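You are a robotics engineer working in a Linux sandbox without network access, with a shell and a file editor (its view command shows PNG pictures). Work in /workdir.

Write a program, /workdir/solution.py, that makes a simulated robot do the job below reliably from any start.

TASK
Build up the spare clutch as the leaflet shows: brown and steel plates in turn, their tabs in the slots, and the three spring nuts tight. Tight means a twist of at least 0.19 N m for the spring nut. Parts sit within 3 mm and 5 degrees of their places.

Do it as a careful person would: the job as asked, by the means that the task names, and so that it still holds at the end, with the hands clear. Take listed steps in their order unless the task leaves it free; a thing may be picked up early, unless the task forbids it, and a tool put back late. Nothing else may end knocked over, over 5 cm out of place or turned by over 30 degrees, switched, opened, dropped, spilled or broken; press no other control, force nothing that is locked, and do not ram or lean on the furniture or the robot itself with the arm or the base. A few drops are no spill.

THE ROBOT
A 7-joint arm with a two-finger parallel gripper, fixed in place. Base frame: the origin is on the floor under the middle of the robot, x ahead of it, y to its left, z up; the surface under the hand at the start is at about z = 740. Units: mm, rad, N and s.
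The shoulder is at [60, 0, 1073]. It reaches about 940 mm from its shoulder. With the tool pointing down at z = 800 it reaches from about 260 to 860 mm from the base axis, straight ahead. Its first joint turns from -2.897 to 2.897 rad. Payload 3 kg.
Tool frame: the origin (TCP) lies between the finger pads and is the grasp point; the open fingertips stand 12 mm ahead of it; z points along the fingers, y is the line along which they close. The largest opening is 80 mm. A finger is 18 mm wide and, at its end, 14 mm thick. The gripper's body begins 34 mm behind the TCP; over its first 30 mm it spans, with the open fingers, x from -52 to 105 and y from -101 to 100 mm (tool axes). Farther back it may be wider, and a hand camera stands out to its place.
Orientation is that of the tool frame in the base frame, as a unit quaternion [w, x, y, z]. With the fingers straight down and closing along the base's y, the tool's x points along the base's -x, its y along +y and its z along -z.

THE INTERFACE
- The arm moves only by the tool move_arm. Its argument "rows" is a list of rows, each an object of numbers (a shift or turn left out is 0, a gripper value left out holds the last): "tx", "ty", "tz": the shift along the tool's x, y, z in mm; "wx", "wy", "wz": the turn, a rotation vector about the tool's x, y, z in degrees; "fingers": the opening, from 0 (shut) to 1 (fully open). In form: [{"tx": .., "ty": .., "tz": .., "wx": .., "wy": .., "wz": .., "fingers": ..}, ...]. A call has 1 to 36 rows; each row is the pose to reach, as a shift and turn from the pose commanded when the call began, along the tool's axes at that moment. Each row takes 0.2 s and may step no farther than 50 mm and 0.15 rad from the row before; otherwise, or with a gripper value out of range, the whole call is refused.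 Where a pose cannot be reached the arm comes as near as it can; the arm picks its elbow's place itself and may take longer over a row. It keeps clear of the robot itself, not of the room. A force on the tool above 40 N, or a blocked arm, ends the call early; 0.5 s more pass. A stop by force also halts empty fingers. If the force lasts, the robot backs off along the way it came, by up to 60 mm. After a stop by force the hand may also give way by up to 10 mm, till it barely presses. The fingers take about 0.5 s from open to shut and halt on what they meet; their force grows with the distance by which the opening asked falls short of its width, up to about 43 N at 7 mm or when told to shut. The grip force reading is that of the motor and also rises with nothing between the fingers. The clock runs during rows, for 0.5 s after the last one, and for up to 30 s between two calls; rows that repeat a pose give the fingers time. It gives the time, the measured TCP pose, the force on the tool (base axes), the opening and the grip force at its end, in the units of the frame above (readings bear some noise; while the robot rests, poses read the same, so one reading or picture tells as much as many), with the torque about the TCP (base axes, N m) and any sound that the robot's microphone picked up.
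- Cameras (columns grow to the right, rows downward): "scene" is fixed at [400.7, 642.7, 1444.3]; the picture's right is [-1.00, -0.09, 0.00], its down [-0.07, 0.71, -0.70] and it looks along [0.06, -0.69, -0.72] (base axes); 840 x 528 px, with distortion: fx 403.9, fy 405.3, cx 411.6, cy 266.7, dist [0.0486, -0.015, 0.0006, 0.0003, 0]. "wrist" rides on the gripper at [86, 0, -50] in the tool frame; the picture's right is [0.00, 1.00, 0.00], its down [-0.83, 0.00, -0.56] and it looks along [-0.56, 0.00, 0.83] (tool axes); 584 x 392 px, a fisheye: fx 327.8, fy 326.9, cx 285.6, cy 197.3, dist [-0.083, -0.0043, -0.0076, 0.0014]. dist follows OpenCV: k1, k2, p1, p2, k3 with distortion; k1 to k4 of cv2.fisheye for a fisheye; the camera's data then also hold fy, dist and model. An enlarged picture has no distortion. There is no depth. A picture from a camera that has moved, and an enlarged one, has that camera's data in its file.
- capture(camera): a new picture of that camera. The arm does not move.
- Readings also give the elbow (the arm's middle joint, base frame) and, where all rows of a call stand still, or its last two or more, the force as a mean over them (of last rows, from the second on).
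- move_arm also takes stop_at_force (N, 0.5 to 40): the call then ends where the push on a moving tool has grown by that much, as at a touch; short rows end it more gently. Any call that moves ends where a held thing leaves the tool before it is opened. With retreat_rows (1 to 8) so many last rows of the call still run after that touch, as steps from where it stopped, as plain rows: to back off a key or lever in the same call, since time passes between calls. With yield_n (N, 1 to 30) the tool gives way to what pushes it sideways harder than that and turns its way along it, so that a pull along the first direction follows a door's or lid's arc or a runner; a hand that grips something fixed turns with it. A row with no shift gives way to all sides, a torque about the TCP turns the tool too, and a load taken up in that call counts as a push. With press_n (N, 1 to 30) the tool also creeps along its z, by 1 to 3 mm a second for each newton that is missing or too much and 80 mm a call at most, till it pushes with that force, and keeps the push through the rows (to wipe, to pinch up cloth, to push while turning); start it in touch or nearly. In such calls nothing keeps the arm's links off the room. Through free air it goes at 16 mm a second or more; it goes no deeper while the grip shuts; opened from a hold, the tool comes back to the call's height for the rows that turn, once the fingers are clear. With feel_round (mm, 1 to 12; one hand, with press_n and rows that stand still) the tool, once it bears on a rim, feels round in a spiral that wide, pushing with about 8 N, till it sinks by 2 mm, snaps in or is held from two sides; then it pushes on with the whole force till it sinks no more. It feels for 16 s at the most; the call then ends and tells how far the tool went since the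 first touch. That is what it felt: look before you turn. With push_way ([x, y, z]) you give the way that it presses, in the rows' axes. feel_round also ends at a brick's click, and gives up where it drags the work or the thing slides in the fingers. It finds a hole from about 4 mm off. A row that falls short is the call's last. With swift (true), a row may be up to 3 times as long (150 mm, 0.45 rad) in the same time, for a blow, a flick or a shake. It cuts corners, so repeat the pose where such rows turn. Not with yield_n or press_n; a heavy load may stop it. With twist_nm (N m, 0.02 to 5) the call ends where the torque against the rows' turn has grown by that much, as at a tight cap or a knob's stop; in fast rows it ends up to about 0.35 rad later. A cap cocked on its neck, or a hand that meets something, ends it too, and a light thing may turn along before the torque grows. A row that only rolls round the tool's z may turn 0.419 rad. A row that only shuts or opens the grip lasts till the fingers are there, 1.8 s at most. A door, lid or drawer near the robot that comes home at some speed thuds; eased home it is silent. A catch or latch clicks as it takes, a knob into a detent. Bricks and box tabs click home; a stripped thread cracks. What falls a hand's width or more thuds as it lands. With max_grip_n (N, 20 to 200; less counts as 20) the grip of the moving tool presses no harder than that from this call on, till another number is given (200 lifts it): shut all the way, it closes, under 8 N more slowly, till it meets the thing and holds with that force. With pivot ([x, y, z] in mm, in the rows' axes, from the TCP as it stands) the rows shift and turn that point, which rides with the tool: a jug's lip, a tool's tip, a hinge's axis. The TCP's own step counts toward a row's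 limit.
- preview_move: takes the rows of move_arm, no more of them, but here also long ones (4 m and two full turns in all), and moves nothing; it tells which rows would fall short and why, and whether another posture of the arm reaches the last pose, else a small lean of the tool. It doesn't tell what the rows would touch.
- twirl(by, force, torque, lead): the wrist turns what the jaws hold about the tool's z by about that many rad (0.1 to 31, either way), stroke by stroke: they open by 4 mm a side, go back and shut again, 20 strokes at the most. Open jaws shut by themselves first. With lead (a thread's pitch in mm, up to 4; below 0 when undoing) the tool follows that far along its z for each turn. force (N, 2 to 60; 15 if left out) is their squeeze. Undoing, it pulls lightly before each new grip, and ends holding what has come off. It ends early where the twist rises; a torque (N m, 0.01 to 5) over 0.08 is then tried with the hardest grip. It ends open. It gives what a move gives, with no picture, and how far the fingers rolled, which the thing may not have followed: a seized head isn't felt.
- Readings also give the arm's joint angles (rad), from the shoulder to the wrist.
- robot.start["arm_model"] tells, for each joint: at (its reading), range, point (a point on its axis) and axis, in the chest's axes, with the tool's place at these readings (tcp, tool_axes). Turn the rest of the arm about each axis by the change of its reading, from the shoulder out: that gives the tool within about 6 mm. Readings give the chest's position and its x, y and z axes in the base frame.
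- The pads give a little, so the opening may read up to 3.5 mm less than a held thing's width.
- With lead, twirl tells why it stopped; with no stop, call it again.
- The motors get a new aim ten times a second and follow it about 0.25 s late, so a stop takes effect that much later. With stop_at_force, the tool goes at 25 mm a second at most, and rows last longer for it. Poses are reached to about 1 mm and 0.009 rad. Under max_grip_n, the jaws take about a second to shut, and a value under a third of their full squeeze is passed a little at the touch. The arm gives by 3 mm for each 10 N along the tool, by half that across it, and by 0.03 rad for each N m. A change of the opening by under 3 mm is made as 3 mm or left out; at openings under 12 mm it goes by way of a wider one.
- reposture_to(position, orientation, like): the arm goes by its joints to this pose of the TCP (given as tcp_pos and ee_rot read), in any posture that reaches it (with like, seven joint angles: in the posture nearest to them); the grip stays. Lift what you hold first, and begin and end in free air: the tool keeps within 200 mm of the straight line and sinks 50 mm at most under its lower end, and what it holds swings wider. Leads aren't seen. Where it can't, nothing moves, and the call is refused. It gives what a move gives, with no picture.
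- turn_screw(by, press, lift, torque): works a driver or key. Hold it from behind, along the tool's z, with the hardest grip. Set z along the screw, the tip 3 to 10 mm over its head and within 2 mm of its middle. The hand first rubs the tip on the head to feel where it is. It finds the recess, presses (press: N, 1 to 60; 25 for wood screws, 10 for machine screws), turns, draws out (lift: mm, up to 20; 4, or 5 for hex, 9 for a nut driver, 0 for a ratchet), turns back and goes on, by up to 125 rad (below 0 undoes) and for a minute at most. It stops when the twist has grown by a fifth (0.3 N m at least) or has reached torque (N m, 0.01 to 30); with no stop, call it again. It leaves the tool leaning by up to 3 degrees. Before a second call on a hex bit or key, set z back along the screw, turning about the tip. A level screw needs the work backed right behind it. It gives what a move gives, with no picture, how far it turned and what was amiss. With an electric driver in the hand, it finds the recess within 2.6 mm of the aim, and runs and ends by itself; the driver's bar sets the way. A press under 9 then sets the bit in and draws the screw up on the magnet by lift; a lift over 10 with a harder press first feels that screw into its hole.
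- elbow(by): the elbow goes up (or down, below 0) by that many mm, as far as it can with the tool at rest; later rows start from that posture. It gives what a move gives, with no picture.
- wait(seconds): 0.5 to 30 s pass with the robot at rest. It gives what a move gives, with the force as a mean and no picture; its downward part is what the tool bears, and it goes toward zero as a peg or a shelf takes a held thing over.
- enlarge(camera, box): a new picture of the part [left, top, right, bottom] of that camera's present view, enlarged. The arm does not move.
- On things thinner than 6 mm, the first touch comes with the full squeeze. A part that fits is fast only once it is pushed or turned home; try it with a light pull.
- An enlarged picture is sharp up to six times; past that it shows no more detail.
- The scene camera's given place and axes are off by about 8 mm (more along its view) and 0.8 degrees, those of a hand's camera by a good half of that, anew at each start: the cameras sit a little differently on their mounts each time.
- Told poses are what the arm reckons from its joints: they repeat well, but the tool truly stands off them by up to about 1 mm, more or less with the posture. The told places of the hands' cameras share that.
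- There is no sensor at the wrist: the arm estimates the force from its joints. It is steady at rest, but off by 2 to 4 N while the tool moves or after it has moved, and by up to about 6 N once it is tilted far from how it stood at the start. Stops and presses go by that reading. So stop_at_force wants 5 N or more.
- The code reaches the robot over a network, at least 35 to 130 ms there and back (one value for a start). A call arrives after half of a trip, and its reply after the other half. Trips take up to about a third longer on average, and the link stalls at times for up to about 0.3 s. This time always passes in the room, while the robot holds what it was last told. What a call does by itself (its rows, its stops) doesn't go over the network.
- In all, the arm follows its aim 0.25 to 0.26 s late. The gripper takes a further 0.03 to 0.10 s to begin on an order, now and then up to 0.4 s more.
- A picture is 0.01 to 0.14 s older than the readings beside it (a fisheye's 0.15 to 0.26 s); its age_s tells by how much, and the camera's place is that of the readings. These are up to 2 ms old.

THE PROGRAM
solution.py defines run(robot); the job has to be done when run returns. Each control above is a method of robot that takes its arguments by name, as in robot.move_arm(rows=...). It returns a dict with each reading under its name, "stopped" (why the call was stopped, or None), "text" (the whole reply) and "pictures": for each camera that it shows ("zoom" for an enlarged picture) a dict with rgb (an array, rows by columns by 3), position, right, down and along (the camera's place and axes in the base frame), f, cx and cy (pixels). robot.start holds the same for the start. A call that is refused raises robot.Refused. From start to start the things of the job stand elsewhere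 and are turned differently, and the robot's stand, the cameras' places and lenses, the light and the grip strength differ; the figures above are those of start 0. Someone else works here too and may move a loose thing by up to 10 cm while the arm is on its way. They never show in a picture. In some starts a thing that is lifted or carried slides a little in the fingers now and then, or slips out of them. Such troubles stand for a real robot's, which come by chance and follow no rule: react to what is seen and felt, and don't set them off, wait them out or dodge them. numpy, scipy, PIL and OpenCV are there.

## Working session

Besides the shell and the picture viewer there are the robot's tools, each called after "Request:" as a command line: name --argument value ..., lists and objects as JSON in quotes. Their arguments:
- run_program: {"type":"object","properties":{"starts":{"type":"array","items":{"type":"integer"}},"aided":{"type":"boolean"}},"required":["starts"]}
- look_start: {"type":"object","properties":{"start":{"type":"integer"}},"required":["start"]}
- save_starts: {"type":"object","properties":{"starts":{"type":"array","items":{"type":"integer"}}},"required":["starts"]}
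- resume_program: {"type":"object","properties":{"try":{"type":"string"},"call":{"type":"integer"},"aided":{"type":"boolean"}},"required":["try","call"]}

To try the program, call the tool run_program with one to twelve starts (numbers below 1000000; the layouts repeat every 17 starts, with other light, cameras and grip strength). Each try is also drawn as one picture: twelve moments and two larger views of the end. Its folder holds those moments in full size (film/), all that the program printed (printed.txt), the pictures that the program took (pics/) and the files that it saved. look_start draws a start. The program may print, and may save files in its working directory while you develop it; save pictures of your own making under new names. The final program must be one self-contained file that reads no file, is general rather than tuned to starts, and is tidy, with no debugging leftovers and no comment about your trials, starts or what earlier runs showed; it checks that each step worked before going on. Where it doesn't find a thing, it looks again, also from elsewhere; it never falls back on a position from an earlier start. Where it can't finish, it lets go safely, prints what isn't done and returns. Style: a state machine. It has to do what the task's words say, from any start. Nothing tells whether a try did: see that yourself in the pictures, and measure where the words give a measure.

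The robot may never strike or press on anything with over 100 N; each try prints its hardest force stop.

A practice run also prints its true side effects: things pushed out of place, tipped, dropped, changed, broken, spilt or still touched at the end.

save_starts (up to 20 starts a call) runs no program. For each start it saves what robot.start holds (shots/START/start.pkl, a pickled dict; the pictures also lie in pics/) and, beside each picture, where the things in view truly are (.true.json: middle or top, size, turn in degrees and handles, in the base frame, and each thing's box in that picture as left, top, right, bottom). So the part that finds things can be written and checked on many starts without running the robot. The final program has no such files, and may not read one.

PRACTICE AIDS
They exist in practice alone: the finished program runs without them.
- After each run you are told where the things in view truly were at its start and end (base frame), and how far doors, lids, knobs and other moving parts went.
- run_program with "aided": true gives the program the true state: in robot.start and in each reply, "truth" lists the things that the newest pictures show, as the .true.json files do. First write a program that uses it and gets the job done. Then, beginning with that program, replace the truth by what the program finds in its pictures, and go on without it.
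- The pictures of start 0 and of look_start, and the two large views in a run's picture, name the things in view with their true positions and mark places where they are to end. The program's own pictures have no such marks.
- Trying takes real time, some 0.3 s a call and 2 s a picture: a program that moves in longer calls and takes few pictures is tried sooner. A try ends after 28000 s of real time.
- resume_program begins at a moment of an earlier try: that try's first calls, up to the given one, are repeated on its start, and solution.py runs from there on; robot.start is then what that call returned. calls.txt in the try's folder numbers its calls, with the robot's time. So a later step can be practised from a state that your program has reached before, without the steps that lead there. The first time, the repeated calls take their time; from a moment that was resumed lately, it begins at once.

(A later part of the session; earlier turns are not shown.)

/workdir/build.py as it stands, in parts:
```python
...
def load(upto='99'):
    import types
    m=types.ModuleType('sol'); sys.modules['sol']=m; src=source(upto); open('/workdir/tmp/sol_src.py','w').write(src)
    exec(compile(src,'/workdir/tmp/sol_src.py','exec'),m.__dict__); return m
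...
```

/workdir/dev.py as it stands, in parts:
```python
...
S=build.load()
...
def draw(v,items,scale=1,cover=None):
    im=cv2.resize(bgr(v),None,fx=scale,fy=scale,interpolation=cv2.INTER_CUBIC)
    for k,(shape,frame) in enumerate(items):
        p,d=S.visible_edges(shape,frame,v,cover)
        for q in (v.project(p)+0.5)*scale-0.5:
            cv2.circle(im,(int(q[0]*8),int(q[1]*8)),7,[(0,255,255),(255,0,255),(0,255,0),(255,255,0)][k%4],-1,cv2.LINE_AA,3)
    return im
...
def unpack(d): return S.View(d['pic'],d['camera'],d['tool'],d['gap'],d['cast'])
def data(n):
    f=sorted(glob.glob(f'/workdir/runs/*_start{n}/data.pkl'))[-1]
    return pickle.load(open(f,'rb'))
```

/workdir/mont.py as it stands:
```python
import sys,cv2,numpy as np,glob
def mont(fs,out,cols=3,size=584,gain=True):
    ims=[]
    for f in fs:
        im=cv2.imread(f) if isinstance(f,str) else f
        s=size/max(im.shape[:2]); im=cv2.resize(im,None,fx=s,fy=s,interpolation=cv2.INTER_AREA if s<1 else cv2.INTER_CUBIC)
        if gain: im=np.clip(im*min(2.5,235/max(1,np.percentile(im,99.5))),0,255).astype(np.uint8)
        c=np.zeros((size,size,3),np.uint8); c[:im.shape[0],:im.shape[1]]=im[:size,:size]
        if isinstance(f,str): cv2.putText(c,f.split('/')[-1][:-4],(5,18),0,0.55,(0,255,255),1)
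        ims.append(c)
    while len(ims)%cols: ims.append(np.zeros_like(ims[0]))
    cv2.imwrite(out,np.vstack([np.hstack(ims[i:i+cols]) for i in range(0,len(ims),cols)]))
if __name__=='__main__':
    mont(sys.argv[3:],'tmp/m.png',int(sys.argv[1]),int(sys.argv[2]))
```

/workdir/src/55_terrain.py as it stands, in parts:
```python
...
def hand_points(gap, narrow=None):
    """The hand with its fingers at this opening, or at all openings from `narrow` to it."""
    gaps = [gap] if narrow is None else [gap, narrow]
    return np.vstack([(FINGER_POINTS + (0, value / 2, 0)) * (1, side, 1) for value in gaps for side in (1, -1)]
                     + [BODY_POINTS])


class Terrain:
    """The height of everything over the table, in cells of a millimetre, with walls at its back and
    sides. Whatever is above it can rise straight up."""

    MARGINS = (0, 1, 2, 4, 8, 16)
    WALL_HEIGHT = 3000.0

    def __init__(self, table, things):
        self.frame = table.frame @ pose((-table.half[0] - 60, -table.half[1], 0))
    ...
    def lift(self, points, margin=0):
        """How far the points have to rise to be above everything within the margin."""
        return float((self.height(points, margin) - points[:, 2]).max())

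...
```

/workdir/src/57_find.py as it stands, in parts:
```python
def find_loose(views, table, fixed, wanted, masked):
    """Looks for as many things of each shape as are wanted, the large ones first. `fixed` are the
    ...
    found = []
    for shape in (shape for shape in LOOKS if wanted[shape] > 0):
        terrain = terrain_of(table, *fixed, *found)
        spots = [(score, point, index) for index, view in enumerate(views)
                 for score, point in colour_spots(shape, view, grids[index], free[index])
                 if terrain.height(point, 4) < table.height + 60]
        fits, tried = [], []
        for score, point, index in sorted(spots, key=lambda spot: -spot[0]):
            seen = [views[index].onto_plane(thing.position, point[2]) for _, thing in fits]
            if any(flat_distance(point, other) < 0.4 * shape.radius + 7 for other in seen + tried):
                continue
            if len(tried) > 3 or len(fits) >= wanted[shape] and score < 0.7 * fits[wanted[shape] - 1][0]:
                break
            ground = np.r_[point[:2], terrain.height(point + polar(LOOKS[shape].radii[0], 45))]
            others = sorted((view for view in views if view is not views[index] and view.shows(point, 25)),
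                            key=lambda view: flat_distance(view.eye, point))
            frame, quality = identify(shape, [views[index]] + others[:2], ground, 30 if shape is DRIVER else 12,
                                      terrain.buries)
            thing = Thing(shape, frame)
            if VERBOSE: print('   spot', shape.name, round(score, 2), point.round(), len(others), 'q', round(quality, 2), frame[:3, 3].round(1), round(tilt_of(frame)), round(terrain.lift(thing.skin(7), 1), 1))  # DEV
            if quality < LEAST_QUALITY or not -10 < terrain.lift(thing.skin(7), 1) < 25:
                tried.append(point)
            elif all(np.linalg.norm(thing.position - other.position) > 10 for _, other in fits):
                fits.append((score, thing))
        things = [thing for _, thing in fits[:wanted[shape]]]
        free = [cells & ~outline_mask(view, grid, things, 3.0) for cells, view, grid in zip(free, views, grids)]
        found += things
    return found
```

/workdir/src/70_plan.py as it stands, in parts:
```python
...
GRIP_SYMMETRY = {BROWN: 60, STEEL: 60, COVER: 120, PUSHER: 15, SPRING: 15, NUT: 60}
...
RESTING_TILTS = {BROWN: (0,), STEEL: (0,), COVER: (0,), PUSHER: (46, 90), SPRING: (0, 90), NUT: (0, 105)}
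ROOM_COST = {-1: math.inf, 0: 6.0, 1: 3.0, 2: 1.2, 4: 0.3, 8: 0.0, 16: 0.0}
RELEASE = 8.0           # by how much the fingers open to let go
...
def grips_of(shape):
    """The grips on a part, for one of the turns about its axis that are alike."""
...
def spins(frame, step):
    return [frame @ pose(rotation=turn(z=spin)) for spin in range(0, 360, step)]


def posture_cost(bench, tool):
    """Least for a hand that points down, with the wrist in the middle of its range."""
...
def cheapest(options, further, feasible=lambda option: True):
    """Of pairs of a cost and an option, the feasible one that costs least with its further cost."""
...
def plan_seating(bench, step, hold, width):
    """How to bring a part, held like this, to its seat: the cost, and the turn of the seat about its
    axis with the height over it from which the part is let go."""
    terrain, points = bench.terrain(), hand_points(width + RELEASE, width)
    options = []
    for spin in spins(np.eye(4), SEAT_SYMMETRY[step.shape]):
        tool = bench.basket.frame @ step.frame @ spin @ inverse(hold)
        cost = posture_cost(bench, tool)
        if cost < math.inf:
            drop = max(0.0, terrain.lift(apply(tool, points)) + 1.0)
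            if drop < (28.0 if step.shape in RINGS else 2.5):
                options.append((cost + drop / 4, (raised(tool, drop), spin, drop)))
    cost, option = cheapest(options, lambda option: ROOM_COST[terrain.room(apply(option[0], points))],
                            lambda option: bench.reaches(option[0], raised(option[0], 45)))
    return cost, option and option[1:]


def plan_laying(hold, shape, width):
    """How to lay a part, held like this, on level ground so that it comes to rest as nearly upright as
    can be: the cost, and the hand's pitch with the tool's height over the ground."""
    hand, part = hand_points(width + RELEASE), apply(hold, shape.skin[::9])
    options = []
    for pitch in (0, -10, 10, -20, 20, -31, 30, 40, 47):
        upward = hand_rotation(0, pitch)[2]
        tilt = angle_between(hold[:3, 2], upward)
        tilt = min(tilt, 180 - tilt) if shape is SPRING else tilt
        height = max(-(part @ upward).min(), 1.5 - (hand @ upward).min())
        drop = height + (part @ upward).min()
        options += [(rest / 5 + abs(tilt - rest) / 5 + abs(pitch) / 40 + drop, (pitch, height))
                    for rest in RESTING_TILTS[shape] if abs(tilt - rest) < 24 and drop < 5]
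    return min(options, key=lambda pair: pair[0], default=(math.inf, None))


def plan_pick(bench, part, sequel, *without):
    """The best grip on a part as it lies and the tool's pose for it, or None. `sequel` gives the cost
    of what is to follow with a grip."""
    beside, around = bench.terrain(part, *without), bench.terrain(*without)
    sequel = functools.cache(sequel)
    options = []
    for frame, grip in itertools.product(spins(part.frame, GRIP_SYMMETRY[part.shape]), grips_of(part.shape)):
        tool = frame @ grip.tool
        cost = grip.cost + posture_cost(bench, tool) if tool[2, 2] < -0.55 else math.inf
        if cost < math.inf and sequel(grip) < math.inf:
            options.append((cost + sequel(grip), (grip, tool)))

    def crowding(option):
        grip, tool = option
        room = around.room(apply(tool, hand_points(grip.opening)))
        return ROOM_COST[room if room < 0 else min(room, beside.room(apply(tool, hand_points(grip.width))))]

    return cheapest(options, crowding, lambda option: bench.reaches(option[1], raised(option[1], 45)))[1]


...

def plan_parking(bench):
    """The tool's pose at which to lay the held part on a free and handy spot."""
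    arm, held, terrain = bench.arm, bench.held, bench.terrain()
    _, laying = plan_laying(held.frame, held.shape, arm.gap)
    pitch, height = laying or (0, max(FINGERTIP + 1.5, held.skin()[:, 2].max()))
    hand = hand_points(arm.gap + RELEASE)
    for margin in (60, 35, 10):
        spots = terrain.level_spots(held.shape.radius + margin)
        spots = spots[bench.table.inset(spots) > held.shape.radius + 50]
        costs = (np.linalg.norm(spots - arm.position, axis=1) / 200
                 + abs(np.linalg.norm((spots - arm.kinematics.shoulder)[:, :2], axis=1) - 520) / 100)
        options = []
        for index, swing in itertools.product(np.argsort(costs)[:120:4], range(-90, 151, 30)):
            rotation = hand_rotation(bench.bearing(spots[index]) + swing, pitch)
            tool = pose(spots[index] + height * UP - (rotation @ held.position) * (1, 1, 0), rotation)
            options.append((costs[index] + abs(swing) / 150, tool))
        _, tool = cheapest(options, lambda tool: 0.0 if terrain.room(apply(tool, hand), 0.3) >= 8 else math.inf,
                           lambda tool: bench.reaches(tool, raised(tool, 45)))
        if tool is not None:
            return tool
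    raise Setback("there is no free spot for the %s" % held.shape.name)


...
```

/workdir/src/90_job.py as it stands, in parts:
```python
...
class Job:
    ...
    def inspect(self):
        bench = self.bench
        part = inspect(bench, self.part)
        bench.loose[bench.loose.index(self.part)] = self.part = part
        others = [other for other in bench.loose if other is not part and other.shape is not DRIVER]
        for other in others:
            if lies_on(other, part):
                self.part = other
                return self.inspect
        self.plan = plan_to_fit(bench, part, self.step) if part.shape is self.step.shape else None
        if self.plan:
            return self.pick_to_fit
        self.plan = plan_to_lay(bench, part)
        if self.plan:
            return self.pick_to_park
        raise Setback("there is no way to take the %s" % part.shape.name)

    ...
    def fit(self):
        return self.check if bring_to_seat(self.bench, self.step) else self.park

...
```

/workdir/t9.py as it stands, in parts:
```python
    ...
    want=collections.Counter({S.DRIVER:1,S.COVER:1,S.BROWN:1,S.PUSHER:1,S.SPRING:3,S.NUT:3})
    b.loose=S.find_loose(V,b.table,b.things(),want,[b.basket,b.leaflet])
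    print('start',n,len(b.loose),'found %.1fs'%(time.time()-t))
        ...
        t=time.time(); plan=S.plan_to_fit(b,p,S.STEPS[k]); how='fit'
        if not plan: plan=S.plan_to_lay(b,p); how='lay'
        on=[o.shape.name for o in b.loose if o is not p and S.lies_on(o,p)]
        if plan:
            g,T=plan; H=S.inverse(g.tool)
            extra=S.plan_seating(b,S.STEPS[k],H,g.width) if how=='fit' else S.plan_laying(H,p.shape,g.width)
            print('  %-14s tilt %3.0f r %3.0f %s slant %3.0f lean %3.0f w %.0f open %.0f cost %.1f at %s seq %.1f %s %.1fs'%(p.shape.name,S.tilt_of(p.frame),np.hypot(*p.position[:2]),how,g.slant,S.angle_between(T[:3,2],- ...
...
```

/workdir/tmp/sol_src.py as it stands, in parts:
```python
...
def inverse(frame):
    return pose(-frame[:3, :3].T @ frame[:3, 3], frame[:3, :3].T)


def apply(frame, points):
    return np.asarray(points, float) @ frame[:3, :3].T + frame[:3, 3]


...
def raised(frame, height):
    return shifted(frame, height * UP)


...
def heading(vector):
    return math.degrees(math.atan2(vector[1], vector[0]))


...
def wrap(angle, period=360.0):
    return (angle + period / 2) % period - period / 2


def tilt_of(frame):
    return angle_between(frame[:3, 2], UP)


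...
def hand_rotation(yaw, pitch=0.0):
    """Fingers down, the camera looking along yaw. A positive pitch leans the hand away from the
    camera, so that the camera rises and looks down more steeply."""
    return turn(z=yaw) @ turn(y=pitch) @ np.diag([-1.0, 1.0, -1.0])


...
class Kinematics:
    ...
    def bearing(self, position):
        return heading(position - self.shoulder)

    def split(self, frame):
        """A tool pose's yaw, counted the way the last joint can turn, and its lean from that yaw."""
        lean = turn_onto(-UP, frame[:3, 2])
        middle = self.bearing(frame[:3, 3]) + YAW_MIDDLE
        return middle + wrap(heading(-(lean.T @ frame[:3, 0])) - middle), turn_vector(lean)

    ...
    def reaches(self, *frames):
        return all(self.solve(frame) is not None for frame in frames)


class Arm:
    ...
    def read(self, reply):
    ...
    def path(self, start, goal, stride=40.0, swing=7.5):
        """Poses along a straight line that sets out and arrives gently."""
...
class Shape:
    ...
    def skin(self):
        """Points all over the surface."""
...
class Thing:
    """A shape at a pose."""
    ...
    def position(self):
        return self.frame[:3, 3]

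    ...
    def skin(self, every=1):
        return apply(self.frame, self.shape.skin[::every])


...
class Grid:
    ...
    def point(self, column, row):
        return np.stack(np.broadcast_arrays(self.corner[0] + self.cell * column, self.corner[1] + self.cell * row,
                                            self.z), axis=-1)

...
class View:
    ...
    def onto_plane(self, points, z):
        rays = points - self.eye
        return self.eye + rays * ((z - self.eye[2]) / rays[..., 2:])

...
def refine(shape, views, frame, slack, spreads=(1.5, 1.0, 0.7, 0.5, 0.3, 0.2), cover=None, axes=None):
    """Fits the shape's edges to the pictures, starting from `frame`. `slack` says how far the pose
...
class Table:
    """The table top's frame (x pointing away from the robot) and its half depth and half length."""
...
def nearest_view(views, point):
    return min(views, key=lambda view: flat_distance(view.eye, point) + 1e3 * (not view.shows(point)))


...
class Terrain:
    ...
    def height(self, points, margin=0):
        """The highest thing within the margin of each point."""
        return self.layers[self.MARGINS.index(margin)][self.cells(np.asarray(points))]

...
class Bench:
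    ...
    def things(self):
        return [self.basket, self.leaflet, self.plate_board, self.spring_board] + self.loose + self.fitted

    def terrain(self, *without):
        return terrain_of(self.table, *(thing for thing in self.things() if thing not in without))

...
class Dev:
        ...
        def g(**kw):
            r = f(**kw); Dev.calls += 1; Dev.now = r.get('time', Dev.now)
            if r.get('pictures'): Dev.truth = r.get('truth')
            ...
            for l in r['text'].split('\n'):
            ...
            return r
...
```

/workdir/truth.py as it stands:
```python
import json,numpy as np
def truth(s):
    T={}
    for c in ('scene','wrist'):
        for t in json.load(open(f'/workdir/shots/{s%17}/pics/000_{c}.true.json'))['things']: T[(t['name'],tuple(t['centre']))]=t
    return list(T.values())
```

View /workdir/tmp/m.png

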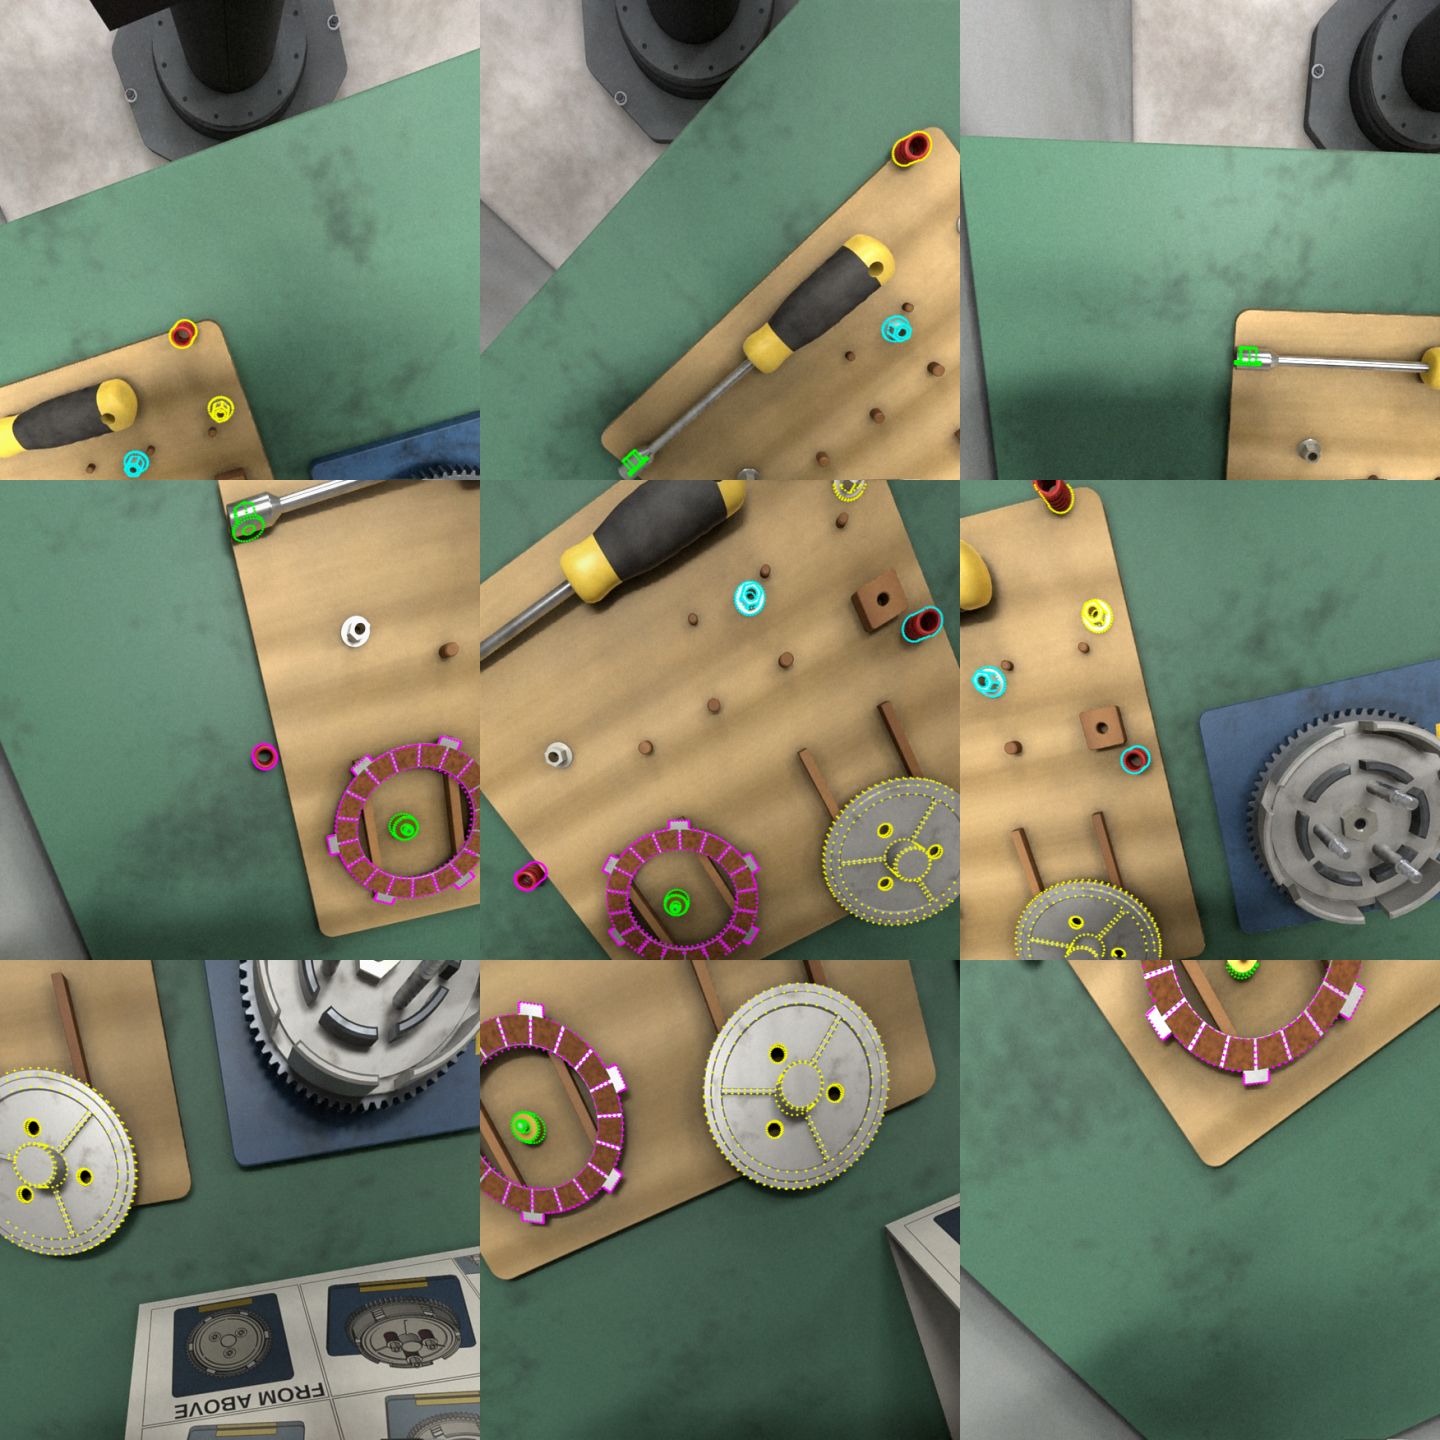

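```bash
cd /workdir && python3 - <<'EOF'
s=open('src/57_find.py').read()
s=s.replace('not -10 < terrain.lift(thing.skin(7), 1) < 25','abs(terrain.lift(thing.skin(7), 1)) > 20')
s=s.replace('''            seen = [views[index].onto_plane(thing.position, point[2]) for _, thing in fits]''','''            seen = [views[index].onto_plane(thing.position, point[2]) for _, _, thing in fits]''')
s=s.replace('for _, other in fits):\n                fits.append((score, thing))','for _, _, other in fits):\n                fits.append((score, quality, thing))')
s=s.replace('things = [thing for _, thing in fits[:wanted[shape]]]','things = [thing for _, _, thing in sorted(fits, key=lambda fit: -fit[0] - 2 * fit[1])[:wanted[shape]]]')
open('src/57_find.py','w').write(s)
s=open('src/70_plan.py').read()
old=s[s.index('def plan_pick('):s.index('def plan_parking(')]
new='''def plan_pick(bench, part, grips, sequel, *without):
    """The best of these grips on a part as it lies and the tool's pose for it, or None. The grips come
    as pairs with a further cost; `sequel` gives the cost of what is to follow with a grip."""
    beside, around = bench.terrain(part, *without), bench.terrain(*without)
    sequel = functools.cache(sequel)
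    options = []
    for frame, (cost, grip) in itertools.product(spins(part.frame, GRIP_SYMMETRY[part.shape]), grips):
        tool = frame @ grip.tool
        if tool[2, 2] < -0.55:
            options.append((cost + grip.cost + posture_cost(bench, tool), (grip, tool)))

    def further(option):
        grip, tool = option
        room = around.room(apply(tool, hand_points(grip.opening)))
        room = room if room < 0 else min(room, beside.room(apply(tool, hand_points(grip.width))))
        return math.inf if room < 0 else ROOM_COST[room] + sequel(grip)

    return cheapest(options, further, lambda option: bench.reaches(option[1], raised(option[1], 45)))[1]


def plan_to_fit(bench, part, step, *without):
    grips = [(grip.slant / 20, grip) for grip in grips_of(part.shape) if grip.slant < 45]
    return plan_pick(bench, part, grips, lambda grip: plan_seating(bench, step, inverse(grip.tool), grip.width)[0], *without)


def plan_to_lay(bench, part, below, *without):
    """A grip with which the part can be laid down again so that it rests at a tilt below this."""
    costs = ((plan_laying(inverse(grip.tool), part.shape, grip.width, below)[0], grip) for grip in grips_of(part.shape))
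    return plan_pick(bench, part, [pair for pair in costs if pair[0] < math.inf], lambda grip: 0.0, *without)


'''
s=s.replace(old,new)
s=s.replace('def plan_laying(hold, shape, width):','def plan_laying(hold, shape, width, below=180):')
s=s.replace('''        options += [(rest / 5 + abs(tilt - rest) / 5 + abs(pitch) / 40 + drop, (pitch, height))
                    for rest in RESTING_TILTS[shape] if abs(tilt - rest) < 24 and drop < 5]''','''        options += [(rest / 3 + abs(tilt - rest) / 5 + abs(pitch) / 40 + drop, (pitch, height))
                    for rest in RESTING_TILTS[shape] if rest < below and abs(tilt - rest) < 27 and drop < 5]''')
s=s.replace("hand, part = hand_points(width + RELEASE), apply(hold, shape.skin[::9])","hand, part = HAND_CORNERS, apply(hold, shape.edges[:, :3])").replace('def plan_laying(hold, shape, width, below=180)','def plan_laying(hold, shape, below=180)').replace('plan_laying(inverse(grip.tool), part.shape, grip.width, below)','plan_laying(inverse(grip.tool), part.shape, below)').replace('plan_laying(held.frame, held.shape, arm.gap)','plan_laying(held.frame, held.shape)')
s=s.replace('''    options = []
    for pitch in (0, -10, 10, -20, 20, -31, 30, 40, 47):
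        upward = hand_rotation(0, pitch)[2]
''','''    options = []
    for pitch in (0, -10, 10, -20, 20, -31, 30, 40, 47):
        upward = np.array([math.sin(math.radians(pitch)), 0.0, -math.cos(math.radians(pitch))])
''')
s=s.replace("height = max(-(part @ upward).min(), 1.5 - (hand @ upward).min())","height = max(-(part @ upward).min(), 1.5 - (HAND_CORNERS @ upward).min())").replace("    hand, part = HAND_CORNERS, apply(hold, shape.edges[:, :3])","    part = apply(hold, shape.edges[:, :3])")
open('src/70_plan.py','w').write(s)
s=open('src/55_terrain.py').read()
s=s.replace('''class Terrain:''','''HAND_CORNERS = hand_points(0.0)[spatial.ConvexHull(hand_points(0.0)).vertices]


class Terrain:''')
open('src/55_terrain.py','w').write(s)
s=open('src/90_job.py').read()
s=s.replace('self.plan = plan_to_lay(bench, part)','self.plan = plan_to_lay(bench, part, tilt_of(part.frame) - 25) or plan_to_lay(bench, part, 180)')
open('src/90_job.py','w').write(s)
s=open('t9.py').read()
s=s.replace('S.plan_to_lay(b,p)','S.plan_to_lay(b,p,S.tilt_of(p.frame)-25) or S.plan_to_lay(b,p,180)').replace('S.plan_laying(H,p.shape,g.width)','S.plan_laying(H,p.shape)')
s=s.replace("    b.loose=S.find_loose(V,b.table,b.things(),want,[b.basket,b.leaflet])","""    f=f'tmp/loose{n}.pkl'; SH={x.name:x for x in S.LOOKS}
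    if os.path.exists(f): b.loose=[S.Thing(SH[a],F) for a,F in pickle.load(open(f,'rb'))]
    else: b.loose=S.find_loose(V,b.table,b.things(),want,[b.basket,b.leaflet]); pickle.dump([(x.shape.name,x.frame) for x in b.loose],open(f,'wb'))""")
s=s.replace("        if plan:\n","        if plan and how=='fit' and plan[0].slant<1 and S.tilt_of(p.frame)<8 and not on and time.time()-t<3: continue\n        if plan:\n")
open('t9.py','w').write(s)
EOF
(python3 t9.py 0 1 2 3 4 5 > tmp/a.txt 2>&1 &  python3 t9.py 6 7 8 9 11 12 15 > tmp/b.txt 2>&1; wait); cat tmp/a.txt tmp/b.txt
```

```text
start 0 10 found 16.3s
  pusher         tilt 178 r 687 lay slant 140 lean  38 w 16 open 30 cost 1.7 at [-5.5  0.  10. ] seq 36.6 [-31.   16.4] 1.0s []
start 1 10 found 15.2s
  pressure plate tilt   9 r 714 fit slant   0 lean   9 w 23 open 37 cost 0.9 at [ 5.5  0.  21. ] seq 1.4 0.0 1.8s []
  pusher         tilt  87 NO PLAN []
start 2 10 found 13.4s
  pressure plate tilt  15 r 855 fit slant  20 lean  14 w 23 open 37 cost 1.7 at [-1.2 -0.  21.7] seq 2.3 0.0 3.9s []
  pusher         tilt   1 r 899 fit slant  20 lean  20 w 16 open 30 cost 0.9 at [-5.5  0.   8.5] seq 4.8 1.9 7.9s []
  spring         tilt  88 NO PLAN []
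  nut            tilt   2 NO PLAN []
start 3 10 found 14.7s
  pressure plate tilt  12 r 897 fit slant  30 lean  24 w 23 open 37 cost 1.3 at [ 3.3 -0.  20.8] seq 7.4 0.0 5.3s []
  brown plate    tilt   1 r 814 fit slant   0 lean   1 w 14 open 28 cost 0.0 at [ 0.  44.6  9. ] seq 6.0 22.7 1.7s ['pressure plate']
  pusher         tilt 178 r 544 lay slant 140 lean  38 w 16 open 24 cost 3.2 at [-5.5  0.  10. ] seq 36.6 [-31.   16.4] 0.9s []
  nut            tilt  34 r 544 fit slant  10 lean  24 w 10 open 24 cost 1.3 at [ 1.8  0.  16.9] seq 1.6 0.0 1.1s []
start 4 10 found 13.4s
  spring         tilt   3 r 885 fit slant  20 lean  21 w 15 open 29 cost 0.5 at [3.  0.  8.5] seq 2.0 0.0 3.0s []
start 5 10 found 13.0s
  pusher         tilt  89 r 805 lay slant  90 lean   5 w 16 open 30 cost 0.8 at [ 0.  0. 10.] seq 18.7 [-31.   17.5] 0.7s []
  nut            tilt  38 r 471 fit slant   0 lean  38 w 10 open 24 cost 0.9 at [-5.5  0.  15.5] seq 1.5 0.0 2.4s []
start 6 10 found 16.1s
  brown plate    tilt   1 r 749 fit slant   0 lean   1 w 14 open 28 cost 0.0 at [ 0.  44.6  9. ] seq 6.1 22.7 1.7s ['pressure plate']
  pusher         tilt   0 r 604 fit slant   0 lean   0 w 16 open 30 cost 0.9 at [5.5 0.  8.5] seq 3.1 0.0 4.0s []
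start 7 10 found 11.4s
  pusher         tilt   1 r 696 fit slant   0 lean   1 w 16 open 30 cost 0.9 at [5.5 0.  8.5] seq 3.1 0.0 3.4s []
  spring         tilt  74 r 866 lay slant  80 lean  10 w 15 open 29 cost 0.8 at [ 0.  0. 10.] seq 30.2 [10.  15.9] 1.5s []
  spring         tilt   4 NO PLAN []
start 8 10 found 13.9s
  pressure plate tilt  13 r 823 fit slant   0 lean  13 w 23 open 37 cost 0.9 at [-5.5 -0.  21. ] seq 1.4 0.0 1.8s []
  brown plate    tilt  13 r 814 fit slant   0 lean  13 w 14 open 28 cost 0.0 at [ 0.  44.6  9. ] seq 6.0 22.7 1.9s ['pressure plate']
  pusher         tilt 179 NO PLAN []
  spring         tilt  87 r 536 lay slant  90 lean   6 w 15 open 23 cost 2.8 at [-3.  0. 10.] seq 30.0 [ 0.  16.1] 1.2s []
  nut            tilt 105 r 581 lay slant 110 lean   6 w 17 open 31 cost 3.9 at [6.2 0.  8.2] seq 36.0 [ 0.  17.2] 2.3s []
start 9 10 found 13.5s
  pressure plate tilt  10 r 754 fit slant   0 lean  10 w 23 open 37 cost 0.9 at [ 5.5  0.  21. ] seq 1.4 0.0 1.9s []
  spring         tilt  88 NO PLAN []
  nut            tilt 106 r 834 lay slant 110 lean   6 w 17 open 31 cost 3.9 at [6.2 0.  8.2] seq 36.0 [ 0.  17.2] 3.0s []
start 11 10 found 14.1s
  pressure plate tilt  17 r 832 fit slant  10 lean  15 w 23 open 37 cost 1.7 at [-3.3  0.  22.3] seq 1.8 0.0 4.8s []
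  brown plate    tilt   0 r 794 fit slant   0 lean   0 w 14 open 28 cost 0.0 at [ 0.  44.6  9. ] seq 6.0 22.8 1.7s ['pressure plate']
  pusher         tilt   1 r 751 fit slant   0 lean   1 w 16 open 30 cost 0.9 at [5.5 0.  8.5] seq 3.2 0.0 3.3s []
  spring         tilt  88 r 549 lay slant 110 lean  22 w 15 open 29 cost 1.3 at [ 3.  0. 10.] seq 8.0 [47.  16.3] 0.7s []
  nut            tilt   1 NO PLAN []
start 12 10 found 13.0s
  pusher         tilt   3 r 601 fit slant   0 lean   3 w 16 open 30 cost 0.9 at [-5.5  0.   8.5] seq 3.1 0.0 3.2s []
start 15 10 found 11.7s
  pusher         tilt   0 r 864 lay slant  20 lean  20 w 16 open 30 cost 0.9 at [5.5 0.  8.5] seq 17.6 [20.  15.9] 3.6s []
  spring         tilt  88 NO PLAN []
  nut            tilt 100 NO PLAN []
```

```bash
cd /workdir && cat > t11.py <<'EOF'
from dev import *
import sys,collections
class FakeRobot:
    def __init__(s,n): s.start=pickle.load(open(f'/workdir/shots/{n}/start.pkl','rb'))
def bench_of(n):
    D=data(n); V=[unpack(d) for d in D['survey']]
    b=S.Bench(FakeRobot(n)); b.table=S.Table(D['table'],D['half'])
    B,q=S.refine(S.SPRING_BOARD,V,D['things']['spring board'],(3,3,1,0.1,0.1,1),(3,2,1.5,1,0.7,0.5))
    b.basket,b.leaflet,b.spring_board,b.plate_board=[S.Thing(S.BASKET,D['things']['basket']),S.Thing(S.LEAFLET,D['things']['leaflet']),S.Thing(S.SPRING_BOARD,B),S.Thing(S.PLATE_BOARD,D['things']['plate board'])]
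    SH={x.name:x for x in S.LOOKS}; b.loose=[S.Thing(SH[a],F) for a,F in pickle.load(open(f'tmp/loose{n}.pkl','rb'))]
    return b,V,D
if __name__=='__main__':
  ims=[]
  for arg in sys.argv[1:]:
    n,name,tilt=arg.split(':'); n=int(n); b,V,D=bench_of(n)
    ps=[p for p in b.loose if p.shape.name==name and abs(S.tilt_of(p.frame)-float(tilt))<1.0]
    p=max(ps,key=lambda p:np.hypot(*p.position[:2])); T=b.terrain(); C=collections.Counter(); ok=[]
    for fr in S.spins(p.frame,S.GRIP_SYMMETRY[p.shape]):
        for g in S.grips_of(p.shape):
            tool=fr@g.tool
            if S.posture_cost(b,tool)==np.inf or g.opening-g.width>10: continue
            P=S.apply(tool,S.hand_points(g.opening)); l=T.height(P)+0.6-P[:,2]
            if l.max()>0: C['fingers' if S.hand_points(g.opening)[l.argmax(),2]>-33 else 'body']+=1
            else: ok.append((tool,g))
    r=[b.reaches(t) for t,g in ok[::max(1,len(ok)//150)]]
    print(arg,p.position.round(),'r',round(np.hypot(*(p.position[:2]-(60,0)))),'axis-bearing',round(S.wrap(S.heading(p.axis)-b.bearing(p.position))),dict(C),'free',len(ok),'reach',sum(r),'of',len(r),'ground',T.height(p.position),b.terrain(p).height(p.position),b.table.height)
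    vs=[x for x in D['parts'] if np.linalg.norm(x[1]-p.position)<9]
    if vs: ims+=[draw(unpack(vs[0][4][0]),[(p.shape,p.frame)])]
    v=S.nearest_view(V,p.position); ims.append(draw(v,[(p.shape,p.frame)]))
  mont(ims,'tmp/m.png',4,360)
EOF
python3 t11.py 1:pusher:87 2:spring:88 2:nut:2 7:spring:4 8:pusher:179 9:spring:88 11:nut:1 15:spring:88 15:nut:100 9:nut:106
```

```text
1:pusher:87 [799. 299. 748.] r 797 axis-bearing -3 {'fingers': 314, 'body': 366} free 0 reach 0 of 0 ground 755.32666 739.87915 739.8791575134318
2:spring:88 [909.  79. 743.] r 853 axis-bearing 135 {'body': 424, 'fingers': 296} free 0 reach 0 of 0 ground 749.6701 738.4567 738.4567288534822
2:nut:2 [670. 303. 739.] r 681 axis-bearing 27 {'fingers': 1458, 'body': 851} free 0 reach 0 of 0 ground 738.4567 738.4567 738.4567288534822
7:spring:4 [ 823. -430.  747.] r 876 axis-bearing 103 {'body': 1096, 'fingers': 966} free 28 reach 0 of 28 ground 738.9732 738.9732 738.9732144467764
8:pusher:179 [683. 499. 744.] r 799 axis-bearing -48 {'fingers': 1089, 'body': 1059} free 12 reach 12 of 12 ground 753.9192 740.0254 740.0253643020734
9:spring:88 [542. 336. 744.] r 587 axis-bearing -79 {'body': 529, 'fingers': 191} free 0 reach 0 of 0 ground 751.3507 740.1018 740.1018153004934
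11:nut:1 [ 774. -460.  741.] r 849 axis-bearing -54 {'body': 787, 'fingers': 1547} free 6 reach 0 of 6 ground 740.4515 740.4515 740.4514719278897
15:spring:88 [858. 316. 745.] r 858 axis-bearing -161 {'fingers': 508, 'body': 172} free 0 reach 0 of 0 ground 752.24475 740.8453 740.8452743477084
15:nut:100 [656. 404. 748.] r 720 axis-bearing 107 {'fingers': 365, 'body': 367} free 0 reach 0 of 0 ground 743.72833 740.8453 740.8452743477084
9:nut:106 [759. 344. 749.] r 779 axis-bearing 23 {'fingers': 428, 'body': 254} free 18 reach 6 of 18 ground 745.35626 740.1018 740.1018153004934
```

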